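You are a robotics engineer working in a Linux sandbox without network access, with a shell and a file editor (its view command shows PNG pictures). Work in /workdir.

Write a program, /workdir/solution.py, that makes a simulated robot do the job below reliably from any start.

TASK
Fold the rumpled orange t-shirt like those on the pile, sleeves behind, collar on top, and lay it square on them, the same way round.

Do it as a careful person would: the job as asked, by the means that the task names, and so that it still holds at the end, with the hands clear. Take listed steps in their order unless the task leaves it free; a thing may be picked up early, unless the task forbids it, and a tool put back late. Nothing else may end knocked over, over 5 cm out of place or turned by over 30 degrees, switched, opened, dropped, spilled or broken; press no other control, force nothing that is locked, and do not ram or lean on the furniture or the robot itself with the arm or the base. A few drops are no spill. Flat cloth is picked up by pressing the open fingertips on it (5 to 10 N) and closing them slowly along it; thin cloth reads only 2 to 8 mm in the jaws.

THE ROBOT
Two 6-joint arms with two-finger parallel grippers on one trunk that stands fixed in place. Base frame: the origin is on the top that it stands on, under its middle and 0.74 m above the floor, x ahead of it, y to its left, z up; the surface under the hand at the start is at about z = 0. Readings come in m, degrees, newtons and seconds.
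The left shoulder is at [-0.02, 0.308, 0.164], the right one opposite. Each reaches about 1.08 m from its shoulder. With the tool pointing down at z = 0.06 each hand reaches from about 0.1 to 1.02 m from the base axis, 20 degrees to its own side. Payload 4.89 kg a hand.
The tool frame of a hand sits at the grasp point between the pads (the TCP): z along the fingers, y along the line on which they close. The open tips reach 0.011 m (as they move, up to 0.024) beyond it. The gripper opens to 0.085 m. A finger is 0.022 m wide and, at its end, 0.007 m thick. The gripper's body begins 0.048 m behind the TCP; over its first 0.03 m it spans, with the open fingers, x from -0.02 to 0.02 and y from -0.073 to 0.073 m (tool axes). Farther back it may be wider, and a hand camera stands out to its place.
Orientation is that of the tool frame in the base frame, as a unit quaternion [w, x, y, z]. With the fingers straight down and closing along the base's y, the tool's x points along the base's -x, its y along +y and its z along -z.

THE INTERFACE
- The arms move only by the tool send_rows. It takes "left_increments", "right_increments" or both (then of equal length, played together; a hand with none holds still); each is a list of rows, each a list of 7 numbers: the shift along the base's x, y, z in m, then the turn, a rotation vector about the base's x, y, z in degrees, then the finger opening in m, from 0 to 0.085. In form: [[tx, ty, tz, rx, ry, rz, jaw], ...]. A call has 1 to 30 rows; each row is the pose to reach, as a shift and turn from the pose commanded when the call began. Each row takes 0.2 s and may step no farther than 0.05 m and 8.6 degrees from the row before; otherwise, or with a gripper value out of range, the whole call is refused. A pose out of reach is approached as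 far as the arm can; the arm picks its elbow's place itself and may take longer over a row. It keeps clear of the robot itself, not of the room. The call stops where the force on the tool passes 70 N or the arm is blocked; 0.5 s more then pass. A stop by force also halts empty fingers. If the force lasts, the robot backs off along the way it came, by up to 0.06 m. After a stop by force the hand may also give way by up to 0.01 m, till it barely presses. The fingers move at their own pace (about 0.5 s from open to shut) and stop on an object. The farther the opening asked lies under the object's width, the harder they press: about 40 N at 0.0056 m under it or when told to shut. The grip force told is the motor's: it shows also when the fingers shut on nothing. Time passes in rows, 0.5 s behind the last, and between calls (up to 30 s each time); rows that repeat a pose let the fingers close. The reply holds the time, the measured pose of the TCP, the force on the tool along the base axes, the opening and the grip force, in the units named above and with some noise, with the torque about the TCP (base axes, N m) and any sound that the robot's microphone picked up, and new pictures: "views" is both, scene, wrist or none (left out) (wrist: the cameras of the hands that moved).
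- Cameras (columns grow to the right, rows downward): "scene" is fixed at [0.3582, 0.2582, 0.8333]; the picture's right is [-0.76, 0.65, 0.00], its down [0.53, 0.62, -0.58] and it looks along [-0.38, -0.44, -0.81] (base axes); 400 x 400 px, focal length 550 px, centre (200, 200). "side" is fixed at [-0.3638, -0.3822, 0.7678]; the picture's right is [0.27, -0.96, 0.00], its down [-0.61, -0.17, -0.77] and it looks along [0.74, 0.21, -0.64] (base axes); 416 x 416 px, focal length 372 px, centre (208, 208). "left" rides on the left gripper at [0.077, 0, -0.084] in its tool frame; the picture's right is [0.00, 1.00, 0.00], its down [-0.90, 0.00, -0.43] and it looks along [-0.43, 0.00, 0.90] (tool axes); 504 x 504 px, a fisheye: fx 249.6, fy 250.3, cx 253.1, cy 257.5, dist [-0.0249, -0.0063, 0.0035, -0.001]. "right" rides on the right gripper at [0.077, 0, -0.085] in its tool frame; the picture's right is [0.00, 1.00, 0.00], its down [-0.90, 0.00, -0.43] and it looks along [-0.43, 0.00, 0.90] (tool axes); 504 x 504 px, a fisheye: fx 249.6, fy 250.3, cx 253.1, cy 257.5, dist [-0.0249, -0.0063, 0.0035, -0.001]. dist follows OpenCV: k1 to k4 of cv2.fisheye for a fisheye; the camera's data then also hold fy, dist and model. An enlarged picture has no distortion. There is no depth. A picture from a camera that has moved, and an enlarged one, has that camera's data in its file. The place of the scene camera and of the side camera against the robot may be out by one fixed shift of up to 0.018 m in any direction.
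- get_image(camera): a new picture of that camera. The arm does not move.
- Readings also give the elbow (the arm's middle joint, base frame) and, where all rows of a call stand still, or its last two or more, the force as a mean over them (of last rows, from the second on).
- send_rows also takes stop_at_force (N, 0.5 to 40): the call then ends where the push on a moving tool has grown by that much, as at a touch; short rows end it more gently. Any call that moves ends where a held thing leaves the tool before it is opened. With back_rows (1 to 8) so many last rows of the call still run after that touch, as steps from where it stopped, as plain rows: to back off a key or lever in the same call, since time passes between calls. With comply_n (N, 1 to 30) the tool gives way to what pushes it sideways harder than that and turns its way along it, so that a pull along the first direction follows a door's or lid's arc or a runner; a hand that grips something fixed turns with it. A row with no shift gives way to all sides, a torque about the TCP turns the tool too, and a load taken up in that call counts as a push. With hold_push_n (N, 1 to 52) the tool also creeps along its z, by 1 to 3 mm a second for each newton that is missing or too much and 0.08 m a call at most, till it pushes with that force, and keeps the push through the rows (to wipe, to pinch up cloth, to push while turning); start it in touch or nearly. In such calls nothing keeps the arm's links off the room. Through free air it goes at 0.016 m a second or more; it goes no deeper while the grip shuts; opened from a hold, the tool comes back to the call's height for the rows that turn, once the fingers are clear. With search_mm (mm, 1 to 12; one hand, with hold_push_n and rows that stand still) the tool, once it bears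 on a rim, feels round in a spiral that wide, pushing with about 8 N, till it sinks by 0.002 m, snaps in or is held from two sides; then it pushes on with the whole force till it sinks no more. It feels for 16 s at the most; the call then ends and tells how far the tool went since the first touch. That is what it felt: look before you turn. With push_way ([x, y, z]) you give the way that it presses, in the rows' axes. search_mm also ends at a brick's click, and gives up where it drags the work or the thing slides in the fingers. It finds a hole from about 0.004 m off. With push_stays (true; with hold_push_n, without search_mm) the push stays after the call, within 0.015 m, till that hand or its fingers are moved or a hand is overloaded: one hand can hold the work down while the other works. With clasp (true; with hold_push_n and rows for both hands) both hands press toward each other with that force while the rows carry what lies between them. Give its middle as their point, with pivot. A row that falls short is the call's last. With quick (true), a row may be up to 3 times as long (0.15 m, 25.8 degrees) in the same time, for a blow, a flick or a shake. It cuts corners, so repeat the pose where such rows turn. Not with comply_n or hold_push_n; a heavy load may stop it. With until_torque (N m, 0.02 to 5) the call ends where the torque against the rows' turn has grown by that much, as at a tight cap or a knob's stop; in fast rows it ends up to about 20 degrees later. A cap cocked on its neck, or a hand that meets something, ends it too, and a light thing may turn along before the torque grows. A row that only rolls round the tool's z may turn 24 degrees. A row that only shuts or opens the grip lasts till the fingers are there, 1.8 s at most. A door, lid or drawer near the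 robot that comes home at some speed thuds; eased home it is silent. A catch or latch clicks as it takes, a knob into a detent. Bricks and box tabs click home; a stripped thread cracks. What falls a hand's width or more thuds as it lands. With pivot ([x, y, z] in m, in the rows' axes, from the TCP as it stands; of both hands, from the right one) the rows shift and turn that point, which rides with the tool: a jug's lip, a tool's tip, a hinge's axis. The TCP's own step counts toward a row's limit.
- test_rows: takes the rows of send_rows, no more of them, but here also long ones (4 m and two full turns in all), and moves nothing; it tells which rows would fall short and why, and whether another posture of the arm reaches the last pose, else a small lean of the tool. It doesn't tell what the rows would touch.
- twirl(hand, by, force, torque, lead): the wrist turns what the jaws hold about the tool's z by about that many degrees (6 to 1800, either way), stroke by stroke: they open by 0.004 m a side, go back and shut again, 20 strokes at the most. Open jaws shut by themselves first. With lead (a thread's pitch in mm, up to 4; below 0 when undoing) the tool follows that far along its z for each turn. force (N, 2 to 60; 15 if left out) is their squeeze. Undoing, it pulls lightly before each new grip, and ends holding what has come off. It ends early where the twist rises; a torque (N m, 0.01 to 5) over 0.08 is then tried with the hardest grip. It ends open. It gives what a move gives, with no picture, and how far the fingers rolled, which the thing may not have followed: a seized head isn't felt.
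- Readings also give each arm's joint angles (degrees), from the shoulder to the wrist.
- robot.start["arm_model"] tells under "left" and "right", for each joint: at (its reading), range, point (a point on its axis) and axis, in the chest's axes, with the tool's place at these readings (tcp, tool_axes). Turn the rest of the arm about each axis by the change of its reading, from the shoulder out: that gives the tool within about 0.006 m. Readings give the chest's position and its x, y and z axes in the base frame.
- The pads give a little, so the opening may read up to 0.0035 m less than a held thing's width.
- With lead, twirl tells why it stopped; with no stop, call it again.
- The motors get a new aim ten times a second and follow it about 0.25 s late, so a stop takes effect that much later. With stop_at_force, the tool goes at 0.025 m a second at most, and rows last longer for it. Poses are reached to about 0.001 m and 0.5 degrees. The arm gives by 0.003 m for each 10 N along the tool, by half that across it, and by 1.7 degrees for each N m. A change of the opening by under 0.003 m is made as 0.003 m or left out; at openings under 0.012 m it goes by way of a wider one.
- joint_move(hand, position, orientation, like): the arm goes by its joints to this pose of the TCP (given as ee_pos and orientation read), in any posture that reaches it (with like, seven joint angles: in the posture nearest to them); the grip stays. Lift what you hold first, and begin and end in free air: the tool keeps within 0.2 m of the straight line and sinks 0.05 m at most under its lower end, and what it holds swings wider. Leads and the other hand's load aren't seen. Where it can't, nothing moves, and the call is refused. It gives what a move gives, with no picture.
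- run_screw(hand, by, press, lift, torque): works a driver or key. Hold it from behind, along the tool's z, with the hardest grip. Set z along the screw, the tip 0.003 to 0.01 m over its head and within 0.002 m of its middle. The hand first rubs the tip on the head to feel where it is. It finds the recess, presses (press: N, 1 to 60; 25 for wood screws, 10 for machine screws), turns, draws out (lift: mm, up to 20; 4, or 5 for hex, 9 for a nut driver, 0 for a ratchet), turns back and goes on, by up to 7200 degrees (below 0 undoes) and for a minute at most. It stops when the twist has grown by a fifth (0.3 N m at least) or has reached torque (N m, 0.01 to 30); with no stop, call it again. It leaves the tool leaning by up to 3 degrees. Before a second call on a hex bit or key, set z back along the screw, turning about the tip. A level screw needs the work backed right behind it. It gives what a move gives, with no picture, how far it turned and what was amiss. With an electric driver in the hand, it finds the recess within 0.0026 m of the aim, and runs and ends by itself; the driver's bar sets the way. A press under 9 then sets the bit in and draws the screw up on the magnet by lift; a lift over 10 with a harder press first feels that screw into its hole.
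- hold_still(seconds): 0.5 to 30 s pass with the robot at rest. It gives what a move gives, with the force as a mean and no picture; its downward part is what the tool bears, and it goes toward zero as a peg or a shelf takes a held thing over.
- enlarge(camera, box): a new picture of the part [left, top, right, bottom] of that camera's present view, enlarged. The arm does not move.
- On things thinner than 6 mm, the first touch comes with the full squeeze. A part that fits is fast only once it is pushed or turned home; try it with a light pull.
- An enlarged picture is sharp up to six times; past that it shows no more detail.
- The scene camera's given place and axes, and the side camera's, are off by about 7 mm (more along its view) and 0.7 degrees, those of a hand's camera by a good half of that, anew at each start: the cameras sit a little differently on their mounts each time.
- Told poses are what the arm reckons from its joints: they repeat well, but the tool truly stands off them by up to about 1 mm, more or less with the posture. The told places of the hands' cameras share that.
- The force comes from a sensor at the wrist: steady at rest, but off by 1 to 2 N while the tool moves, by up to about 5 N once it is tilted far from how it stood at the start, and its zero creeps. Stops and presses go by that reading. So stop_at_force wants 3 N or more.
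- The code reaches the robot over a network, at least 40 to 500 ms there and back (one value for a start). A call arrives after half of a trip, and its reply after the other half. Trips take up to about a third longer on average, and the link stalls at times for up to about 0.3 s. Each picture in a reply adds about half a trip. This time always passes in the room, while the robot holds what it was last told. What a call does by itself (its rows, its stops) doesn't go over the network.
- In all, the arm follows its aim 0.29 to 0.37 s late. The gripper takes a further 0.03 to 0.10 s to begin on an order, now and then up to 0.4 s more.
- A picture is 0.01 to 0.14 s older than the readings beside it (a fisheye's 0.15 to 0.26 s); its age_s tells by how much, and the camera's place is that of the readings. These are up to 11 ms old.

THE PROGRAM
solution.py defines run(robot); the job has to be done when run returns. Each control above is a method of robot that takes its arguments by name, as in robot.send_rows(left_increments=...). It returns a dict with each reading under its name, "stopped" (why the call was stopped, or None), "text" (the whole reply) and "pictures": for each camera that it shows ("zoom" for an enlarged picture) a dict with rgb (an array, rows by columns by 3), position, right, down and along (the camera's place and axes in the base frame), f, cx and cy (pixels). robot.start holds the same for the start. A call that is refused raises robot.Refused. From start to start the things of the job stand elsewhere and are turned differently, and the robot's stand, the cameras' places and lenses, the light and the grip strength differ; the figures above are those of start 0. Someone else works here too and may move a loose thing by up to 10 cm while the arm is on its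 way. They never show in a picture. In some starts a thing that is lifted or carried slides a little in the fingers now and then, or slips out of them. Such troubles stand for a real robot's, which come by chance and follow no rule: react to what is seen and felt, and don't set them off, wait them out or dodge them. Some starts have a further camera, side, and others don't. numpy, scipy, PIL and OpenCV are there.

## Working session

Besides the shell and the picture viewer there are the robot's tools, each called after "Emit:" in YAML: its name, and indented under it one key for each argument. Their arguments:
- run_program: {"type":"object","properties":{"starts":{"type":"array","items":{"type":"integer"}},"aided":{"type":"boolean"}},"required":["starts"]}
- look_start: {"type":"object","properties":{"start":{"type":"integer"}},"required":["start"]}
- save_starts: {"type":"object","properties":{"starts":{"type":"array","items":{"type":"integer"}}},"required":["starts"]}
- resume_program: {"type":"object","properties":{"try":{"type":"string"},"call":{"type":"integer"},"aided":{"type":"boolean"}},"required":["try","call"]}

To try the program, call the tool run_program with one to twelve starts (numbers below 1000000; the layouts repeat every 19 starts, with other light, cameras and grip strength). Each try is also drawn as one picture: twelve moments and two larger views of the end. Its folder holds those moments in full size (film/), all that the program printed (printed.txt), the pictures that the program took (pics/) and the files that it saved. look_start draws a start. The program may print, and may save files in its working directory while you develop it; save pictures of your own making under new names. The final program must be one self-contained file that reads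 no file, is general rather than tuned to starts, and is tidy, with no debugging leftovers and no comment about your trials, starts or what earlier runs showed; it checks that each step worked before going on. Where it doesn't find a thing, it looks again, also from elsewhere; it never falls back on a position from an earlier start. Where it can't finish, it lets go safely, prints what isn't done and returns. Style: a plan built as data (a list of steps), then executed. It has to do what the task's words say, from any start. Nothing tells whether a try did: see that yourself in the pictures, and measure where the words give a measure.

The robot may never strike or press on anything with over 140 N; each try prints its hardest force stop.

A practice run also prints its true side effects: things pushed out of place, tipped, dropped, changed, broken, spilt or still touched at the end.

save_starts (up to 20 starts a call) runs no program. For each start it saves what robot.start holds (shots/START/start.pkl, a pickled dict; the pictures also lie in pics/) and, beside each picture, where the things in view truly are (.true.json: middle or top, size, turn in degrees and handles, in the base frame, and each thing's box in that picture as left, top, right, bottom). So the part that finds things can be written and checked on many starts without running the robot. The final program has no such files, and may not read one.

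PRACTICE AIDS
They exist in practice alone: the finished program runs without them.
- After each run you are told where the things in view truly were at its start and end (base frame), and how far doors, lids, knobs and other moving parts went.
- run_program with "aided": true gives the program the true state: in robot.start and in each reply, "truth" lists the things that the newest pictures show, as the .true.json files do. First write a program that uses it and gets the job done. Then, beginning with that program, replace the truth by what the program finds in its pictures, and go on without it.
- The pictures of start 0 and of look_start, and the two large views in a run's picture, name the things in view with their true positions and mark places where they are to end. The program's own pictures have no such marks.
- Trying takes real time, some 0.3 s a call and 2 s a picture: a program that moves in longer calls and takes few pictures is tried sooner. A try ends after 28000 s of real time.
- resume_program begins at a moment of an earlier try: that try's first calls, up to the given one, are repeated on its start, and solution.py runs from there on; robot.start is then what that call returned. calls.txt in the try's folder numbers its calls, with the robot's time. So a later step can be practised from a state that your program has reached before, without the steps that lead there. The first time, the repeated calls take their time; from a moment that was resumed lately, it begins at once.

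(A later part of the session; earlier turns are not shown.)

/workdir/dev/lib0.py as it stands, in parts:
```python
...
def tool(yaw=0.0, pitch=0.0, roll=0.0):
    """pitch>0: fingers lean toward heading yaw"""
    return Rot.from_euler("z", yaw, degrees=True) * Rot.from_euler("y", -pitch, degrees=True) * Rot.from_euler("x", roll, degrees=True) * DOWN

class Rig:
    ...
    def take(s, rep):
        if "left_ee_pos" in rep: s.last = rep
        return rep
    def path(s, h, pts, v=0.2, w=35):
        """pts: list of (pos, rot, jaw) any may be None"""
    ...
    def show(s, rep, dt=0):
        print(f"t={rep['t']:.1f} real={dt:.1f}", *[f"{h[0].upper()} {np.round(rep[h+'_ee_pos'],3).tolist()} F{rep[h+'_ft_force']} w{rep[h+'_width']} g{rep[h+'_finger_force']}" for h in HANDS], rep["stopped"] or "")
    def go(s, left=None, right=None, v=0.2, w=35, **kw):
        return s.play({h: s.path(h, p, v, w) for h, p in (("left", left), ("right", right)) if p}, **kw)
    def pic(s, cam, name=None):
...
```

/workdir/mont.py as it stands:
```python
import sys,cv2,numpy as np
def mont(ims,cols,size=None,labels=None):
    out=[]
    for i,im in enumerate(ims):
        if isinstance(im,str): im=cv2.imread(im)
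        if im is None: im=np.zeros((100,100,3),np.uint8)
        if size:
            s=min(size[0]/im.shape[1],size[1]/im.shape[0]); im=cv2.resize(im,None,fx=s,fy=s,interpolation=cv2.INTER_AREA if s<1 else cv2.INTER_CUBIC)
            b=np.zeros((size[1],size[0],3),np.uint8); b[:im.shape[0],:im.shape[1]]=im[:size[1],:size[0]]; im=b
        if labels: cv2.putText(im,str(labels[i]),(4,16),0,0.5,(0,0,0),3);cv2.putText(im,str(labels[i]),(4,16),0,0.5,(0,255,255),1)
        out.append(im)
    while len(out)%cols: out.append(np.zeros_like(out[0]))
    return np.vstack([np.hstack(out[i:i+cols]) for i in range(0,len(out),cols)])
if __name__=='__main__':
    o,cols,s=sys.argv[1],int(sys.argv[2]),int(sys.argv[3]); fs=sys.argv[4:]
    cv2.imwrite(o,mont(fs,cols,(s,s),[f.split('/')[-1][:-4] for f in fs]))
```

```bash
cd /workdir; ls -R runs/003_start17; cat runs/003_start17/printed.txt | cut -c1-300 | head -90; cat runs/003_start17/calls.txt; python3 mont.py v/a.png 4 500 runs/003_start17/pics/0{02,03,04,05,07,08,09,10}*.png
```

```text
runs/003_start17:
calls.txt
film
film.png
p001_left.pkl
p002_right.pkl
p003_left.pkl
p004_right.pkl
p005_scene.pkl
p006_side.pkl
pics
printed.txt
solution.py

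runs/003_start17/film:
00_0s.png
01_0s.png
02_5s.png
03_5s.png
04_5s.png
05_5s.png
06_11s.png
07_11s.png
08_11s.png
09_11s.png
10_11s.png
11_11s.png

runs/003_start17/pics:
000_left.json
000_left.png
000_right.json
000_right.png
000_scene.json
000_scene.png
000_side.json
000_side.png
002_left.json
002_left.png
003_right.json
003_right.png
004_zoom.json
004_zoom.png
005_zoom.json
005_zoom.png
007_left.json
007_left.png
008_right.json
008_right.png
009_scene.json
009_scene.png
010_side.json
010_side.png
['Refused', 'start']
t=2.2 real=2.6 L [0.33, -0.09, 0.35] F[1.4, 0.3, 0.2] w0.0852 g0.1 R [0.28, -0.66, 0.3] F[0.2, -1.1, 1.3] w0.0852 g0.1 
t: 2.2
left_ee_pos: [0.3299, -0.0901, 0.3501]
left_orientation: [-0.213, 0.001, 0.977, 0.0]
left_ft_force: [1.4, 0.3, 0.2]
left_torque: [-0.04, 0.15, 0.03]
left_width: 0.0852
left_finger_force: 0.1
left_joint angles: [41.7, 18.0, 0.0, 67.0, 66.1, 73.9, 39.0]
left_elbow: [0.1531, 0.3268, 0.5678]
right_ee_pos: [0.2796, -0.6596, 0.3]
right_orientation: [-0.216, 0.0, 0.976, -0.001]
right_ft_force: [0.2, -1.1, 1.3]
right_torque: [0.14, -0.06, -0.07]
right_width: 0.0852
right_finger_force: 0.1
right_joint angles: [-56.1, -15.0, 0.0, 109.4, 80.0, 110.6, -53.5]
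right_elbow: [0.0051, -0.3249, 0.575]
left joints allow a turn about the tool's z of: [210.0, -130.0]
right joints allow a turn about the tool's z of: [220.0, -120.0]
chest position: [-0.0, -0.0001, 0.164]
chest axes: [[1.0, 0.0, 0.0], [0.0, 1.0, 0.0], [0.0, 0.0, 1.0]]
pic 1 left None 1.8s
    {'centre': [0.263, -0.092, 0.026], 'corners': [[0.243, -0.207, 0.005], [0.349, -0.143, 0.031], [0.34, 0.019, 0.008], [0.15, -0.073, 0.008]], 'top_z': 0.073, 'own_corners': [[0.267, -0.073, 0.001], [0.215, -0.115, 0.001], [0.182, -0.141, 0.005], [0.327, -0.016, 0.001]], 'lies_open': 0.24, 'neck':
pic 2 right None 1.8s
    {'centre': [0.263, -0.092, 0.026], 'corners': [[0.243, -0.207, 0.005], [0.349, -0.143, 0.031], [0.34, 0.019, 0.008], [0.15, -0.073, 0.008]], 'top_z': 0.073, 'own_corners': [[0.267, -0.073, 0.001], [0.215, -0.115, 0.001], [0.182, -0.141, 0.005], [0.327, -0.016, 0.001]], 'lies_open': 0.24, 'neck':
2.08 times; it has an f, cx and cy of its own
{'position': array([ 0.2959, -0.0895,  0.4598]), 'right': array([0.0015, 1.    , 0.0013]), 'down': array([ 0.9999, -0.0016,  0.0118]), 'along': array([ 0.0118,  0.0013, -0.9999]), 'f': 519.4, 'cx': 260.7, 'cy': 354.6, 'age_s': 0.194, 'rgb': (504, 504, 3)}
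1.64 times; it has an f, cx and cy of its own
t=4.7 real=2.4 L [0.367, -0.059, 0.539] F[1.1, 0.5, -0.1] w0.0852 g0.0 R [0.352, -0.564, 0.48] F[0.1, -1.1, 1.3] w0.0852 g0.1 
t: 4.7
left_ee_pos: [0.3669, -0.0586, 0.5389]
left_orientation: [-0.218, -0.002, 0.976, -0.002]
left_ft_force: [1.1, 0.5, -0.1]
left_torque: [-0.06, 0.13, 0.02]
left_width: 0.0852
left_finger_force: 0.0
left_joint angles: [37.0, 37.9, 0.0, 3.7, 21.2, 74.9, 34.5]
left_elbow: [0.2641, 0.2568, 0.4999]
left hand out of reach, approached as far as the arm can: row 6 (row 6: joint 3 at its end (1 is at the shoulder); short by 0.026 m and 0.0 degrees)
right_ee_pos: [0.352, -0.5637, 0.4797]
right_orientation: [-0.216, 0.0, 0.976, -0.003]
right_ft_force: [0.1, -1.1, 1.3]
right_torque: [0.14, -0.08, -0.08]
right_width: 0.0852
right_finger_force: 0.1
right_joint angles: [-38.6, -8.1, 0.0, 75.9, 48.0, 105.4, -35.9]
right_elbow: [0.017, -0.3771, 0.585]
left joints allow a turn about the tool's z of: [210.0, -140.0]
right joints allow a turn about the tool's z of: [210.0, -140.0]
chest position: [-0.0, -0.0001, 0.164]
chest axes: [[1.0, 0.0, 0.0], [0.0, 1.0, 0.0], [0.0, 0.0, 1.0]]
pic 3 left None 1.5s
    {'centre': [0.263, -0.092, 0.026], 'corners': [[0.243, -0.207, 0.005], [0.349, -0.143, 0.031], [0.34, 0.019, 0.008], [0.15, -0.073, 0.008]], 'top_z': 0.073, 'own_corners': [[0.267, -0.073, 0.001], [0.215, -0.115, 0.001], [0.182, -0.141, 0.005], [0.327, -0.016, 0.001]], 'lies_open': 0.24, 'neck':
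pic 4 right None 1.7s
    {'centre': [0.263, -0.092, 0.026], 'corners': [[0.243, -0.207, 0.005], [0.349, -0.143, 0.031], [0.34, 0.019, 0.008], [0.15, -0.073, 0.008]], 'top_z': 0.073, 'own_corners': [[0.267, -0.073, 0.001], [0.215, -0.115, 0.001], [0.182, -0.141, 0.005], [0.327, -0.016, 0.001]], 'lies_open': 0.24, 'neck':
pic 5 scene None 0.7s
    {'centre': [0.263, -0.092, 0.026], 'corners': [[0.243, -0.207, 0.005], [0.349, -0.143, 0.031], [0.34, 0.019, 0.008], [0.15, -0.073, 0.008]], 'top_z': 0.073, 'own_corners': [[0.267, -0.073, 0.001], [0.215, -0.115, 0.001], [0.182, -0.141, 0.005], [0.327, -0.016, 0.001]], 'lies_open': 0.24, 'neck':
pic 6 side None 0.9s
    {'centre': [0.263, -0.092, 0.026], 'corners': [[0.243, -0.207, 0.005], [0.349, -0.143, 0.031], [0.34, 0.019, 0.008], [0.15, -0.073, 0.008]], 'top_z': 0.073, 'own_corners': [[0.267, -0.073, 0.001], [0.215, -0.115, 0.001], [0.182, -0.141, 0.005], [0.327, -0.016, 0.001]], 'lies_open': 0.24, 'neck':
left hand would fall short: row 3, 4, 5 (row 3: joint 3 at its end (1 is at the shoulder); short by 0.052 m and 0.0 degrees; no clear posture reaches the last pose from here)
t: 10.8
left_ee_pos: [0.367, -0.0586, 0.5389]
left_orientation: [-0.218, -0.002, 0.976, -0.002]
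left_ft_force: [1.4, 0.3, -0.1]
left_mean force: [1.09, 0.5, 0.07]
left_torque: [-0.04, 0.17, 0.02]
left_width: 0.0852
left_finger_force: 0.1
left_joint angles: [37.0, 37.9, 0.0, 3.6, 21.1, 74.9, 34.5]
left_elbow: [0.2641, 0.257, 0.4989]
right_ee_pos: [0.3519, -0.5638, 0.4797]
right_orientation: [-0.216, 0.0, 0.976, -0.001]
right_ft_force: [0.1, -1.2, 1.3]
right_mean force: [0.04, -1.15, 1.31]
right_torque: [0.14, -0.08, -0.07]
right_width: 0.0852
right_finger_force: 0.0
right_joint angles: [-38.6, -8.1, 0.0, 75.8, 47.8, 105.4, -35.9]
right_elbow: [0.018, -0.377, 0.5849]
chest position: [-0.0, -0.0001, 0.164]
chest axes: [[1.0, 0.0, 0.0], [0.0, 1.0, 0.0], [0.0, 0.0, 1.0]]
1 2.2 s send_rows
2 2.3 s get_image
3 2.4 s get_image
4 2.5 s enlarge
5 2.6 s enlarge
6 4.7 s send_rows
7 4.8 s get_image
8 4.9 s get_image
9 5.0 s get_image
10 5.1 s get_image
11 5.2 s test_rows
12 10.8 s hold_still
```

View /workdir/runs/003_start17/film.png

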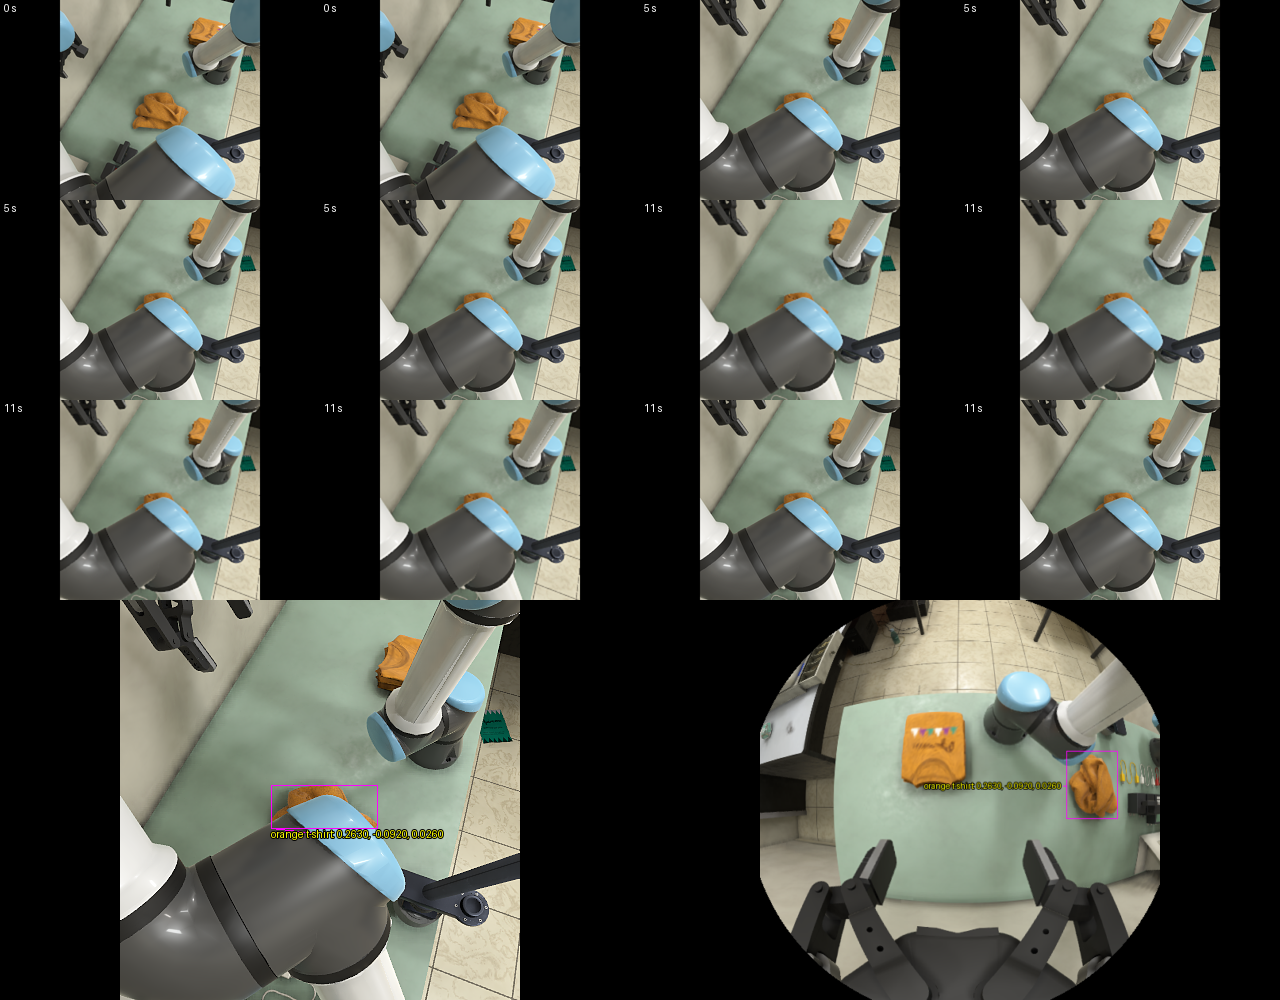

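View /workdir/v/a.png

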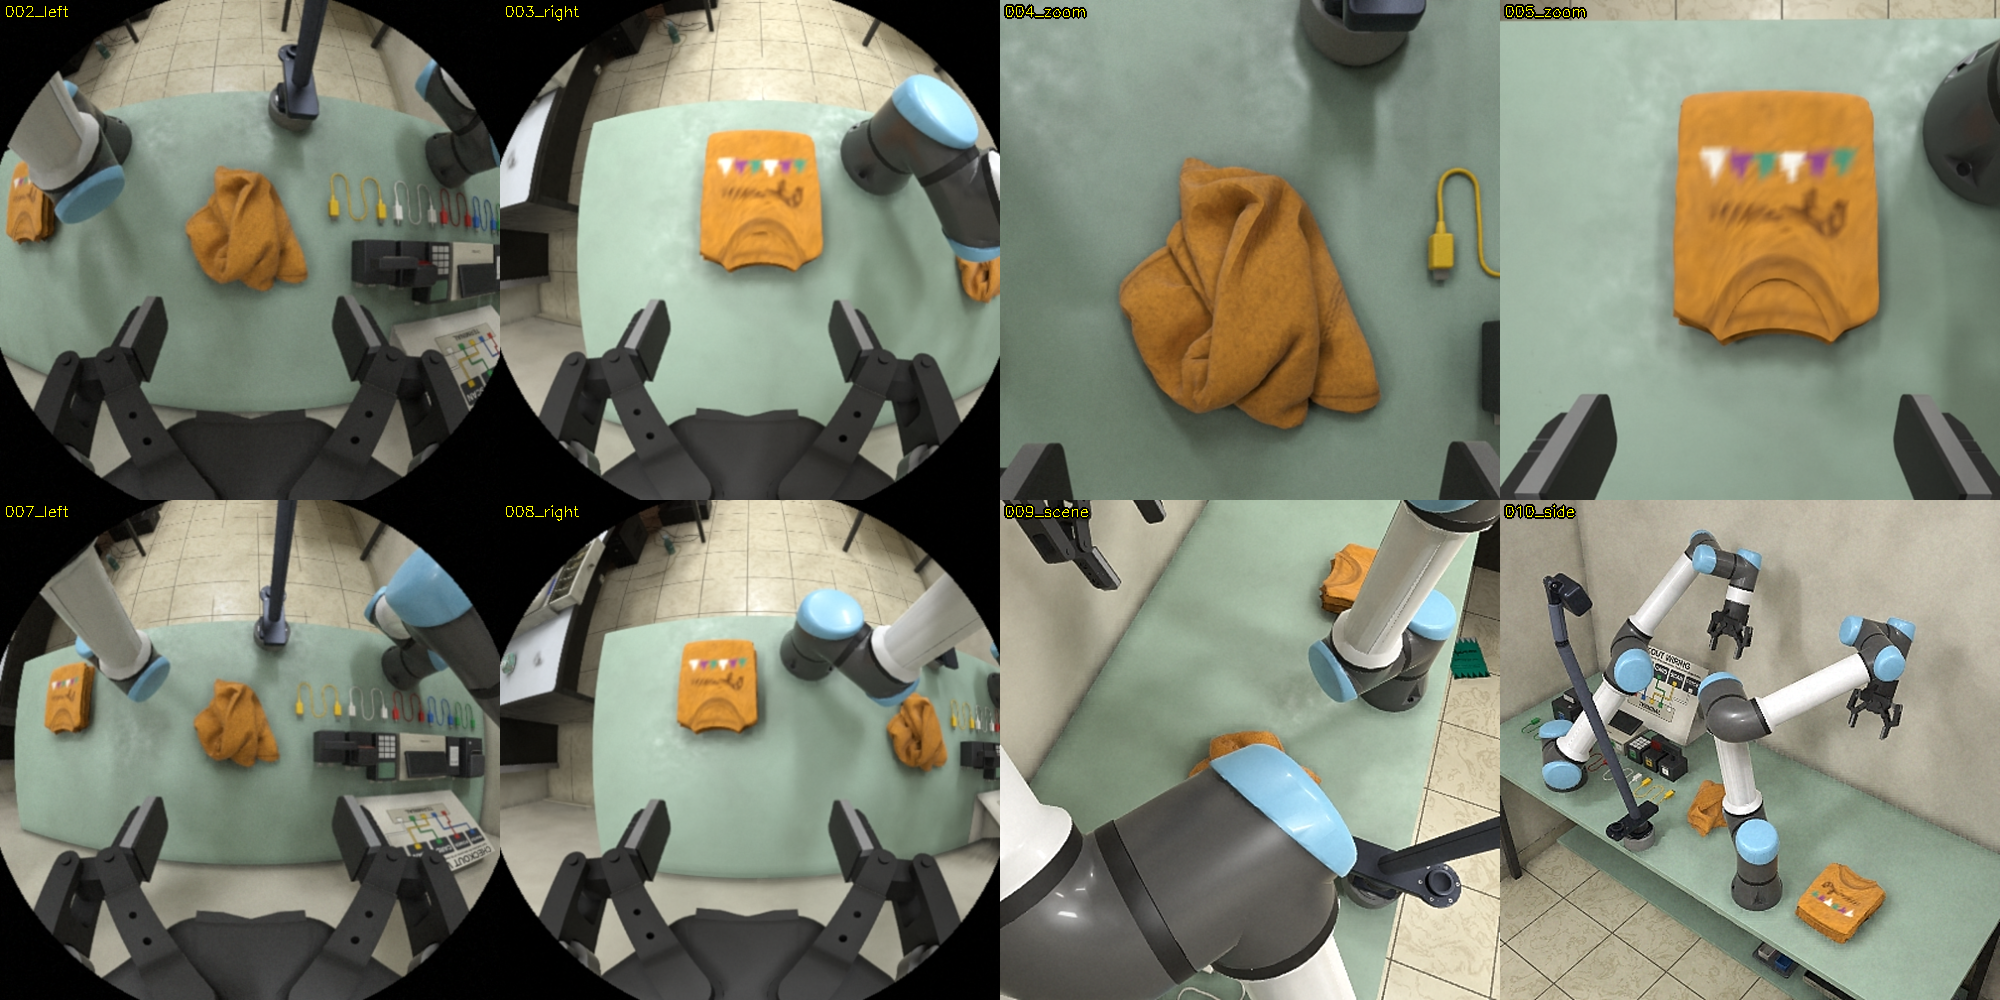

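```bash
cd /workdir; cat > dev/cam.py <<'E'
import numpy as np, cv2, json, pickle
def project(p, X):
    X=np.asarray(X,float); d=X-np.asarray(p['position']); 
    x,y,z=d@np.asarray(p['right']),d@np.asarray(p['down']),d@np.asarray(p['along'])
    if p.get('model')=='fisheye':
        r=np.hypot(x,y)+1e-12; th=np.arctan2(r,z); k=p['dist']
        td=th*(1+k[0]*th**2+k[1]*th**4+k[2]*th**6+k[3]*th**8)
        u=p['cx']+p['f']*td*x/r; v=p['cy']+p['fy']*td*y/r
        u=np.where(th<1.3,u,-1e4)
    else:
        u=p['cx']+p['f']*x/z; v=p['cy']+p.get('fy',p['f'])*y/z; u=np.where(z>0.01,u,-1e4)
    return np.stack([u,v],-1)
def ray(p,uv):
    uv=np.asarray(uv,float); a=(uv[...,0]-p['cx'])/p['f']; b=(uv[...,1]-p['cy'])/p.get('fy',p['f'])
    if p.get('model')=='fisheye':
        td=np.hypot(a,b)+1e-12; th=td.copy(); k=p['dist']
        for _ in range(8): th=td/(1+k[0]*th**2+k[1]*th**4+k[2]*th**6+k[3]*th**8)
        a,b,c=a/td*np.sin(th),b/td*np.sin(th),np.cos(th)
    else: c=np.ones_like(a)
    d=a[...,None]*np.asarray(p['right'])+b[...,None]*np.asarray(p['down'])+c[...,None]*np.asarray(p['along'])
    return d/np.linalg.norm(d,axis=-1,keepdims=True)
def onplane(p,uv,z=0):
    d=ray(p,uv); o=np.asarray(p['position']); return o+d*((z-o[2])/d[...,2])[...,None]
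def ortho(p,x0=-0.15,x1=0.75,y0=-1.1,y1=0.4,res=0.002,z=0,grid=True):
    xs=np.arange(x0,x1,res); ys=np.arange(y0,y1,res)
    X,Y=np.meshgrid(xs,ys,indexing='ij'); uv=project(p,np.stack([X,Y,np.full_like(X,z)],-1)).astype(np.float32)
    im=cv2.remap(np.ascontiguousarray(p['rgb'][...,::-1]),uv[...,0],uv[...,1],cv2.INTER_LINEAR)
    if grid:
        for x in np.arange(-1,1,0.1):
            i=int(round((x-x0)/res))
            if 0<=i<im.shape[0]: im[i,::3]=255; cv2.putText(im,f'{x:.1f}',(0,i),0,.35,(0,0,255))
        for y in np.arange(-1.5,1,0.1):
            i=int(round((y-y0)/res))
            if 0<=i<im.shape[1]: im[::3,i]=255; cv2.putText(im,f'{y:.1f}',(i,10),0,.35,(0,0,255))
    return im
def load(f):
    p=json.load(open(f[:-4]+'.json')); p['rgb']=cv2.imread(f)[...,::-1].copy(); return p
E
python3 -c "
import sys; sys.path.insert(0,'dev')
from cam import *; from mont import mont
ims=[]
for i in [0,1,2,3,5,9,10,15,16]:
    a=ortho(load(f'shots/{i}/pics/000_left.png'),res=.0025); b=ortho(load(f'shots/{i}/pics/000_right.png'),res=.0025)
    a[:,:300]=b[:,:300]; ims.append(a)
cv2.imwrite('v/a.png',mont(ims,3,None,[0,1,2,3,5,9,10,15,16]))
"
```

```text
(no output)
```

View /workdir/v/a.png

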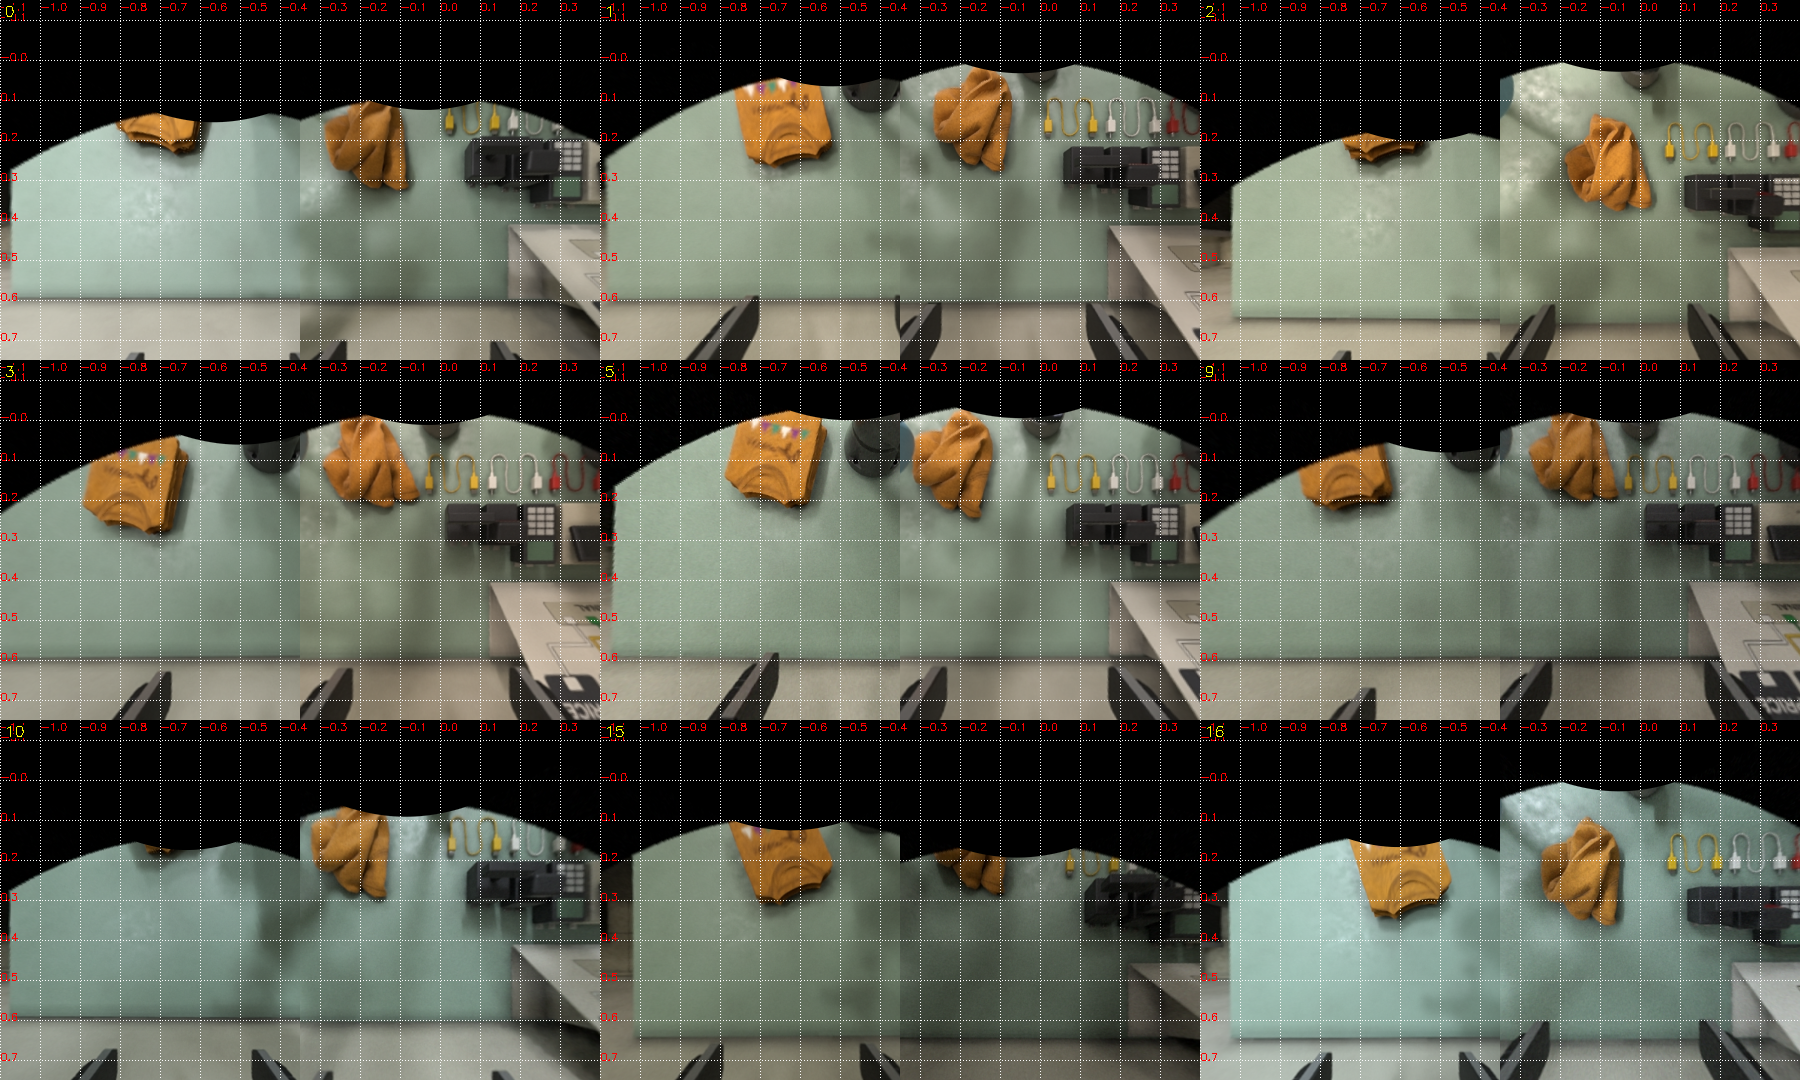

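```bash
cd /workdir && cat >> dev/lib0.py <<'E'
    def pinch(s, h, xy, yaw, opening=0.04, z0=0.05, push=7, pitch=0, n=8, lift=0.0):
        R = tool(yaw, pitch)
        s.go(**{h: [([xy[0], xy[1], max(z0, 0.11)], R, opening), ([xy[0], xy[1], z0], R, opening)]})
        s.go(**{h: [([xy[0], xy[1], 0.0], R, opening, 8)]}, stop_at_force=4)
        rows = [[0, 0, 0, 0, 0, 0, opening]] * 2 + [[0, 0, 0, 0, 0, 0, opening * (1 - (k + 1) / n)] for k in range(n)] + [[0, 0, 0, 0, 0, 0, 0]] * 2
        t0=time.time(); rep = s.take(s.r.send_rows(**{h + "_increments": rows}, hold_push_n=push)); s.jaw[h] = 0; s.show(rep,time.time()-t0)
        return rep
def look_at(cam, target, up=(0,0,1), flip=False):
    """tool pose whose camera stands at cam and looks at target; fingers on the side away from up"""
    cam=np.array(cam,float); a=np.array(target,float)-cam; a/=np.linalg.norm(a)
    d=-np.array(up,float); d-=a*(d@a); d/=np.linalg.norm(d); r=np.cross(d,a)
    C=np.stack([r,d,a],1); T=np.array([[0,1,0],[-.9028,0,-.43],[-.43,0,.9028]]).T
    R=Rot.from_matrix(C@T.T)
    return cam-R.apply([.077,0,-.084]), R
E
cat > dev/e2.py <<'E'
def run(robot):
    g = Rig(robot)
    g.go(left=[([0.325, -0.02, 0.15], tool(0))], right=[([0.36,-0.55,0.25], tool(90))], w=40)
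    g.pinch("left", [0.325, -0.012], 0, z0=0.04)
    g.pic("left")
    g.go(left=[([0.325, -0.02, 0.15],), ([0.33, -0.1, 0.3],)], right=[look_at([0.36,-0.6,0.35],[0.33,-0.1,0.2])], v=0.12)
    g.pic("right"); g.pic("left")
    g.go(left=[([0.33, -0.1, 0.58],)], v=0.12)
    g.pic("right"); g.pic("left"); g.pic("side")
    for yaw in (-60,-120):
        g.go(left=[(None,tool(yaw))])
        g.pic("right")
E
cat dev/lib0.py dev/e2.py > solution.py
```

```text
(no output)
```

Emit:
run_program:
  starts: [17]
  aided: true

```text
start 17: the program ran to its end; ended at 30 s after 16 calls; force stops 0; side effects: promo tee is still touched; picture: runs/004_start17/film.png
truly, at the start (base frame, m): orange t-shirt middle [0.263, -0.092, 0.026], its own corners (two of the hem, then the upper outer ends) [[0.267, -0.073, 0.001], [0.215, -0.115, 0.001], [0.182, -0.141, 0.005], [0.327, -0.016, 0.001]], the middle of its top edge [0.149, -0.107, 0.001], 24% lying open; folded orange t-shirt middle [0.157, -0.645, 0.052], turned -91.0 degrees; folded orange t-shirt middle [0.169, -0.647, 0.031], turned -90.0 degrees; folded orange t-shirt middle [0.162, -0.644, 0.01], turned -93.0 degrees
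truly, at the end (base frame, m): orange t-shirt middle [0.343, -0.083, 0.355], its own corners (two of the hem, then the upper outer ends) [[0.356, -0.157, 0.297], [0.297, -0.046, 0.139], [0.359, -0.034, 0.155], [0.329, -0.102, 0.552]], the middle of its top edge [0.39, -0.113, 0.373], 11% lying open; folded orange t-shirt middle [0.157, -0.645, 0.052], turned -91.0 degrees; folded orange t-shirt middle [0.169, -0.647, 0.031], turned -90.0 degrees; folded orange t-shirt middle [0.162, -0.644, 0.01], turned -93.0 degrees
 0.15, 'neck': [0.286, -0.04, 0.092]}
pic 3 left None 2.1s
    {'centre': [0.289, -0.106, 0.103], 'corners': [[0.328, -0.199, 0.058], [0.339, -0.048, 0.05], [0.228, -0.036, 0.024], [0.203, -0.133, 0.004]], 'top_z': 0.302, 'own_corners': [[0.346, -0.066, 0.006], [0.242, -0.108, 0.001], [0.204, -0.122, 0.01], [0.331, -0.099, 0.27]], 'lies_open': 0.15, 'neck': [0.285, -0.04, 0.092]}
t=24.1 real=24.1 L [0.33, -0.1, 0.581] F[-0.2, 0.6, -0.4] w0.006 g12.9 R [0.354, -0.505, 0.287] F[-1.2, 0.4, 0.4] w0.0852 g0.0 
pic 4 right None 2.2s
    {'centre': [0.308, -0.098, 0.356], 'corners': [[0.298, -0.175, 0.158], [0.354, -0.182, 0.214], [0.367, -0.054, 0.296], [0.247, -0.044, 0.277]], 'top_z': 0.585, 'own_corners': [[0.367, -0.054, 0.296], [0.297, -0.156, 0.14], [0.259, -0.112, 0.158], [0.331, -0.1, 0.554]], 'lies_open': 0.11, 'neck': [0.312, -0.04, 0.374]}
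pic 5 left None 2.7s
    {'centre': [0.307, -0.097, 0.356], 'corners': [[0.296, -0.174, 0.158], [0.352, -0.18, 0.213], [0.365, -0.054, 0.295], [0.247, -0.043, 0.277]], 'top_z': 0.585, 'own_corners': [[0.365, -0.054, 0.295], [0.294, -0.156, 0.14], [0.257, -0.111, 0.158], [0.331, -0.1, 0.553]], 'lies_open': 0.11, 'neck': [0.312, -0.04, 0.374]}
pic 6 side None 2.1s
    {'centre': [0.306, -0.097, 0.356], 'corners': [[0.294, -0.173, 0.158], [0.351, -0.18, 0.212], [0.365, -0.054, 0.295], [0.246, -0.041, 0.278]], 'top_z': 0.585, 'own_corners': [[0.365, -0.054, 0.295], [0.292, -0.155, 0.14], [0.255, -0.109, 0.158], [0.331, -0.1, 0.553]], 'lies_open': 0.11, 'neck': [0.312, -0.04, 0.374]}
t=27.0 real=26.0 L [0.33, -0.1, 0.581] F[-0.2, 0.2, -0.1] w0.0048 g40.8 R [0.354, -0.505, 0.287] F[-1.8, 0.1, 0.2] w0.0852 g0.0 
pic 7 right None 3.6s
    {'centre': [0.324, -0.079, 0.356], 'corners': [[0.273, -0.157, 0.212], [0.391, -0.109, 0.296], [0.345, 0.002, 0.278], [0.257, -0.089, 0.141]], 'top_z': 0.585, 'own_corners': [[0.391, -0.109, 0.296], [0.267, -0.094, 0.139], [0.292, -0.038, 0.156], [0.331, -0.102, 0.553]], 'lies_open': 0.11, 'neck': [0.375, -0.056, 0.374]}
t=29.6 real=30.8 L [0.33, -0.1, 0.58] F[-0.2, 0.4, -0.4] w0.0048 g41.0 R [0.354, -0.505, 0.287] F[-1.2, 0.4, 0.1] w0.0852 g0.0 
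pic 8 right None 2.2s
    {'centre': [0.344, -0.083, 0.355], 'corners': [[0.358, -0.156, 0.297], [0.422, -0.054, 0.277], [0.295, -0.035, 0.141], [0.25, -0.089, 0.212]], 'top_z': 0.584, 'own_corners': [[0.358, -0.156, 0.297], [0.297, -0.046, 0.139], [0.359, -0.033, 0.155], [0.329, -0.102, 0.552]], 'lies_open': 0.11, 'neck': [0.391, -0.112, 0.373]}
```

```bash
cd /workdir; cat > last.sh <<'E'
#!/bin/bash
# usage: last.sh cols size [run]  -> montage of program pics
d=${3:-$(ls -d runs/*/ | tail -1)}
python3 mont.py v/a.png $1 $2 $(ls $d/pics/*.png | grep -v '/000_')
E
chmod +x last.sh; ./last.sh 4 500; cut -c1-330 $(ls -d runs/*/ | tail -1)/printed.txt
```

```text
t=3.2 real=2.6 L [0.325, -0.02, 0.15] F[0.2, 0.2, 0.3] w0.0852 g0.0 R [0.36, -0.55, 0.25] F[0.2, 0.4, 0.3] w0.0852 g0.1 
t=4.8 real=3.7 L [0.325, -0.012, 0.041] F[-0.2, -0.1, 0.4] w0.04 g0.1 R [0.36, -0.55, 0.25] F[-0.1, 0.1, 0.1] w0.0852 g0.0 
t=6.4 real=10.1 L [0.325, -0.012, 0.027] F[-0.2, 0.6, 2.2] w0.04 g0.0 R [0.36, -0.55, 0.25] F[0.2, 0.1, 0.5] w0.0852 g0.1 stopped in row 5 (left hand): the force on the tool changed by as much as was asked; the commanded pose now lies on the row's line, as far along as the tool got
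t=14.6 real=76.0 L [0.325, -0.013, 0.028] F[1.1, -0.5, 5.7] w0.006 g13.4 R [0.36, -0.55, 0.25] F[0.2, -0.1, 0.2] w0.0852 g0.2 
pic 1 left None 3.0s
    {'centre': [0.264, -0.089, 0.023], 'corners': [[0.324, -0.176, 0.015], [0.357, -0.009, 0.011], [0.189, -0.034, 0.006], [0.132, -0.148, 0.004]], 'top_z': 0.067, 'own_corners': [[0.267, -0.073, 0.001], [0.215, -0.115, 0.001], [0.182, -0.141, 0.006], [0.326, -0.012, 0.001]], 'lies_open': 0.24, 'neck': [0.151, -0.106, 0.002]}
t=20.6 real=42.8 L [0.33, -0.1, 0.297] F[-0.4, 0.3, -0.7] w0.006 g13.3 R [0.354, -0.505, 0.287] F[-1.8, 0.4, 0.1] w0.0852 g0.1 
pic 2 right None 2.9s
    {'centre': [0.289, -0.106, 0.103], 'corners': [[0.328, -0.199, 0.058], [0.34, -0.048, 0.05], [0.229, -0.036, 0.024], [0.203, -0.133, 0.004]], 'top_z': 0.302, 'own_corners': [[0.346, -0.066, 0.006], [0.242, -0.108, 0.001], [0.204, -0.122, 0.01], [0.331, -0.099, 0.27]], 'lies_open': 0.15, 'neck': [0.286, -0.04, 0.092]}
pic 3 left None 2.1s
    {'centre': [0.289, -0.106, 0.103], 'corners': [[0.328, -0.199, 0.058], [0.339, -0.048, 0.05], [0.228, -0.036, 0.024], [0.203, -0.133, 0.004]], 'top_z': 0.302, 'own_corners': [[0.346, -0.066, 0.006], [0.242, -0.108, 0.001], [0.204, -0.122, 0.01], [0.331, -0.099, 0.27]], 'lies_open': 0.15, 'neck': [0.285, -0.04, 0.092]}
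t=24.1 real=24.1 L [0.33, -0.1, 0.581] F[-0.2, 0.6, -0.4] w0.006 g12.9 R [0.354, -0.505, 0.287] F[-1.2, 0.4, 0.4] w0.0852 g0.0 
pic 4 right None 2.2s
    {'centre': [0.308, -0.098, 0.356], 'corners': [[0.298, -0.175, 0.158], [0.354, -0.182, 0.214], [0.367, -0.054, 0.296], [0.247, -0.044, 0.277]], 'top_z': 0.585, 'own_corners': [[0.367, -0.054, 0.296], [0.297, -0.156, 0.14], [0.259, -0.112, 0.158], [0.331, -0.1, 0.554]], 'lies_open': 0.11, 'neck': [0.312, -0.04, 0.374]}
pic 5 left None 2.7s
    {'centre': [0.307, -0.097, 0.356], 'corners': [[0.296, -0.174, 0.158], [0.352, -0.18, 0.213], [0.365, -0.054, 0.295], [0.247, -0.043, 0.277]], 'top_z': 0.585, 'own_corners': [[0.365, -0.054, 0.295], [0.294, -0.156, 0.14], [0.257, -0.111, 0.158], [0.331, -0.1, 0.553]], 'lies_open': 0.11, 'neck': [0.312, -0.04, 0.374]}
pic 6 side None 2.1s
    {'centre': [0.306, -0.097, 0.356], 'corners': [[0.294, -0.173, 0.158], [0.351, -0.18, 0.212], [0.365, -0.054, 0.295], [0.246, -0.041, 0.278]], 'top_z': 0.585, 'own_corners': [[0.365, -0.054, 0.295], [0.292, -0.155, 0.14], [0.255, -0.109, 0.158], [0.331, -0.1, 0.553]], 'lies_open': 0.11, 'neck': [0.312, -0.04, 0.374]}
t=27.0 real=26.0 L [0.33, -0.1, 0.581] F[-0.2, 0.2, -0.1] w0.0048 g40.8 R [0.354, -0.505, 0.287] F[-1.8, 0.1, 0.2] w0.0852 g0.0 
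pic 7 right None 3.6s
    {'centre': [0.324, -0.079, 0.356], 'corners': [[0.273, -0.157, 0.212], [0.391, -0.109, 0.296], [0.345, 0.002, 0.278], [0.257, -0.089, 0.141]], 'top_z': 0.585, 'own_corners': [[0.391, -0.109, 0.296], [0.267, -0.094, 0.139], [0.292, -0.038, 0.156], [0.331, -0.102, 0.553]], 'lies_open': 0.11, 'neck': [0.375, -0.056, 0.374]}
t=29.6 real=30.8 L [0.33, -0.1, 0.58] F[-0.2, 0.4, -0.4] w0.0048 g41.0 R [0.354, -0.505, 0.287] F[-1.2, 0.4, 0.1] w0.0852 g0.0 
pic 8 right None 2.2s
    {'centre': [0.344, -0.083, 0.355], 'corners': [[0.358, -0.156, 0.297], [0.422, -0.054, 0.277], [0.295, -0.035, 0.141], [0.25, -0.089, 0.212]], 'top_z': 0.584, 'own_corners': [[0.358, -0.156, 0.297], [0.297, -0.046, 0.139], [0.359, -0.033, 0.155], [0.329, -0.102, 0.552]], 'lies_open': 0.11, 'neck': [0.391, -0.112, 0.373]}
```

View /workdir/v/a.png

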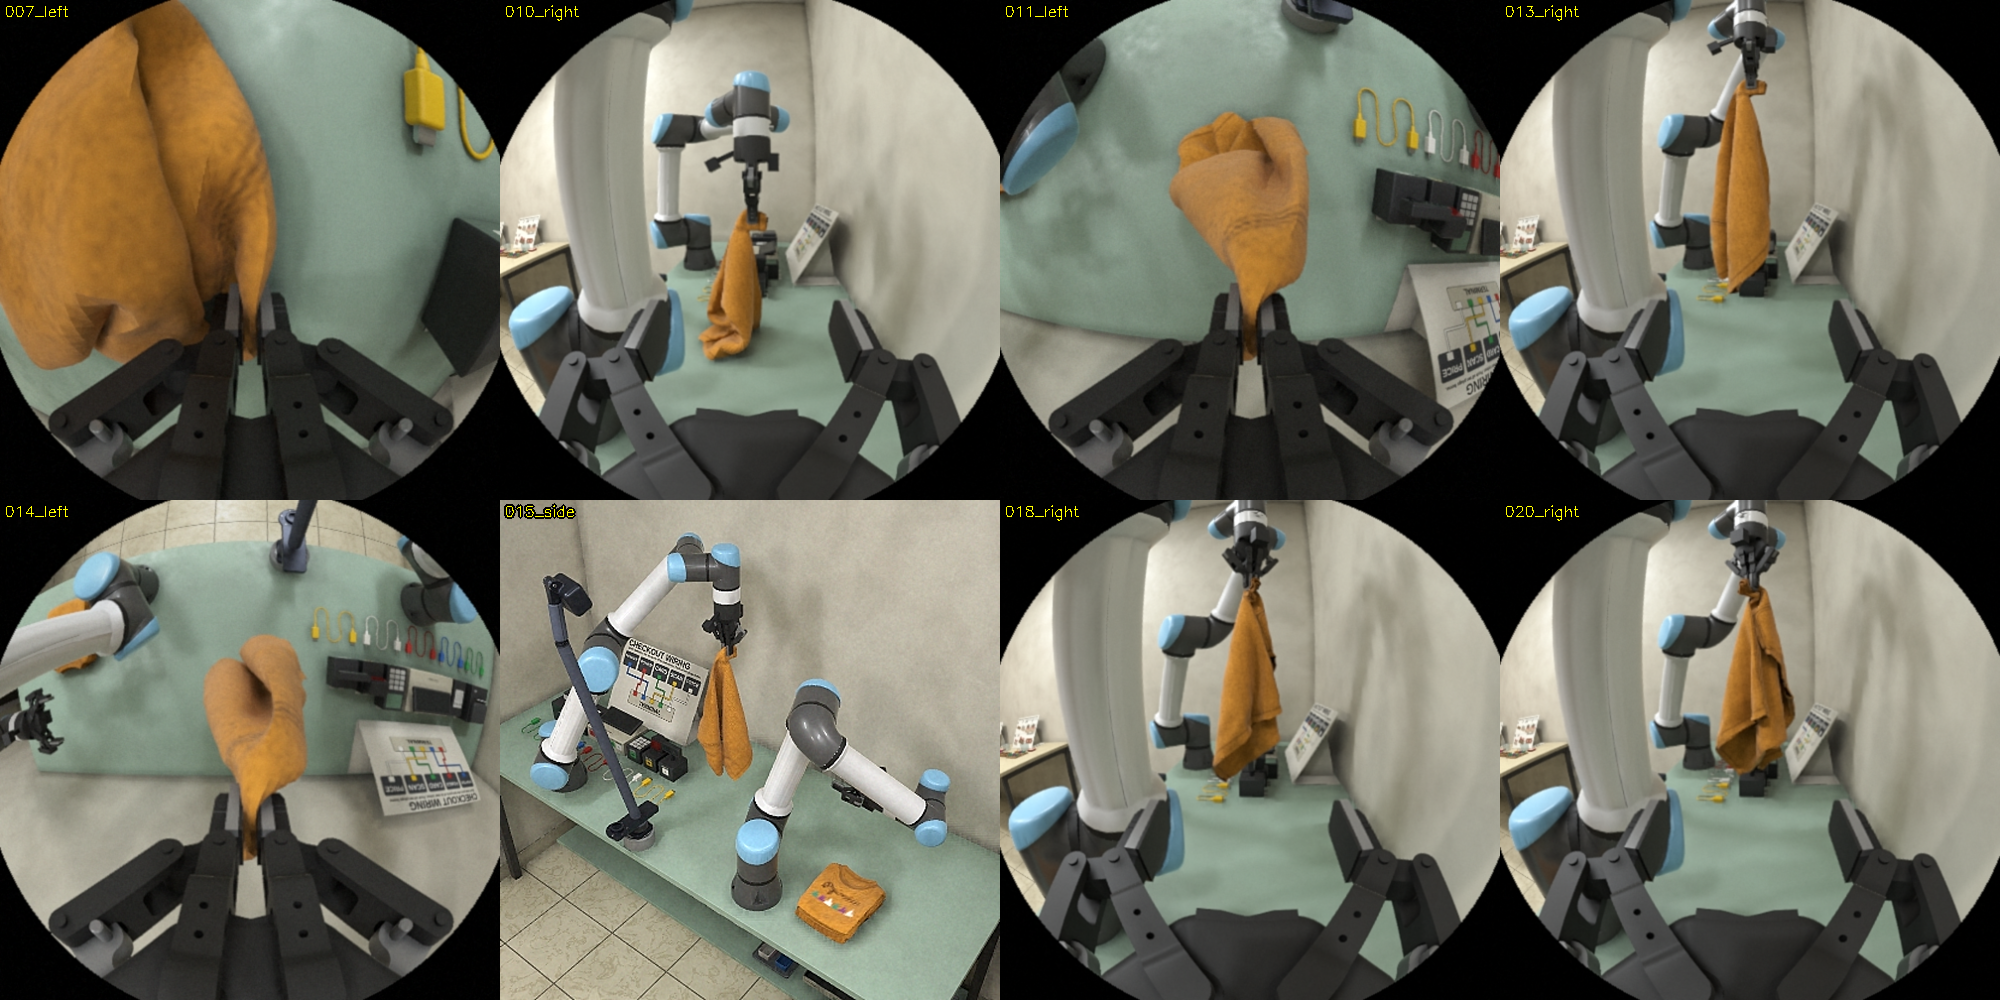

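```bash
cd /workdir && cat > dev/kin.py <<'E'
import numpy as np, pickle
from scipy.spatial.transform import Rotation as Rot
class Arm:
    def __init__(s, m, chest=(0,0,0.164)):
        k=[0,1,3,4,5,6]
        s.at=np.array(m['at'])[k]; s.rng=np.array(m['range'])[k]; s.pt=np.array(m['point'])[k]+chest; s.ax=np.array(m['axis'])[k]
        s.ax/=np.linalg.norm(s.ax,axis=1,keepdims=True)
        s.tcp=np.array(m['tcp'])+chest; s.R=Rot.from_matrix(np.array(m['tool_axes']).T).as_matrix()
    def fk(s,q):
        R=np.eye(3); t=np.zeros(3); P=[];A=[]
        for i in range(6):
            p=R@s.pt[i]+t; a=R@s.ax[i]; P.append(p);A.append(a)
            Ri=Rot.from_rotvec(a*np.radians(q[i]-s.at[i])).as_matrix()
            R=Ri@R; t=Ri@(t-p)+p
        return R@s.tcp+t,R@s.R,np.array(P),np.array(A)
    def ik(s,pos,R,q=None,it=60):
        q=np.array(s.at if q is None else q,float); R=R.as_matrix()
        for _ in range(it):
            p,Rc,P,A=s.fk(q); e=np.r_[pos-p,0.3*Rot.from_matrix(R@Rc.T).as_rotvec()]
            if np.linalg.norm(e)<3e-4: break
            J=np.vstack([np.cross(A,p-P).T,0.3*A.T]); dq=J.T@np.linalg.solve(J@J.T+1e-4*np.eye(6),e)
            dq*=min(1,0.25/np.abs(dq).max()); q=np.clip(q+np.degrees(dq),s.rng[:,0],s.rng[:,1])
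        return q,np.linalg.norm(e)
E
cat > /tmp/k.py <<'E'
import sys; sys.path.insert(0,'dev')
from kin import *; from lib0 import tool
d=pickle.load(open('shots/0/start.pkl','rb'))
for h in ('left','right'):
    a=Arm(d['arm_model'][h]); print(h)
    if h=='left': print(np.round(a.fk([41.7,18.0,67.0,66.1,73.9,39.0])[0],3), a.pt)
    for y in np.arange(0.0,-0.81,-0.1):
        row=[]
        for x in np.arange(0.0,0.56,0.1):
            q,e=a.ik(np.array([x,y,0.03]),tool(-45 if h=='left' else 30)); p,R,P,A=a.fk(q)
            row.append(f'{P[:,0].max():.2f}/{q[2]:3.0f}' if e<2e-3 else '   --   ')
        print(f'{y:5.1f}',*row)
E
python3 /tmp/k.py; python3 -c "import mujoco; print(mujoco.__version__)"; lscpu | grep -E 'Model name|Flags' | cut -c1-600
```

```text
left
[ 0.33 -0.09  0.35] [[ 0.06    0.42    0.164 ]
 [-0.0203  0.3078  0.164 ]
 [ 0.148   0.3484  0.5737]
 [ 0.4655  0.1213  0.5376]
 [ 0.3916  0.018   0.5376]
 [ 0.4729 -0.0401  0.4376]]
  0.0 0.11/134 0.18/134 0.24/131 0.32/125 0.40/115 0.50/104
 -0.1 0.11/118 0.19/119 0.26/116 0.34/110 0.42/101 0.50/ 90
 -0.2 0.11/101 0.19/101 0.27/ 99 0.35/ 93 0.43/ 85 0.52/ 73
 -0.3 0.12/ 81 0.20/ 82 0.28/ 79 0.36/ 73 0.45/ 64 0.53/ 50
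 -0.4 0.12/ 57 0.20/ 57 0.29/ 54 0.37/ 46 0.46/ 32    --   
 -0.5    --       --       --       --       --       --   
 -0.6    --       --       --       --       --       --   
 -0.7    --       --       --       --       --       --   
 -0.8    --       --       --       --       --       --   
right
  0.0 0.11/134 0.18/134 0.24/131 0.32/125 0.40/115 0.50/104
 -0.1 0.10/148 0.16/149 0.22/145 0.30/138 0.40/127 0.50/115
 -0.2 0.08/161 0.11/162 0.20/157 0.30/148 0.40/137 0.50/123
 -0.3    --       --       --    0.30/156 0.40/143 0.50/129
 -0.4    --       --    0.20/164 0.30/160 0.40/146 0.50/131
 -0.5    --       --       --    0.30/158 0.40/145 0.50/130
 -0.6    --       --    0.20/161 0.30/152 0.40/140 0.50/126
 -0.7 0.17/154 0.19/154 0.20/150 0.30/142 0.40/131 0.50/119
 -0.8 0.18/140 0.19/140 0.20/137 0.30/130 0.40/120 0.50/109
3.10.0bash: lscpu: command not found
```

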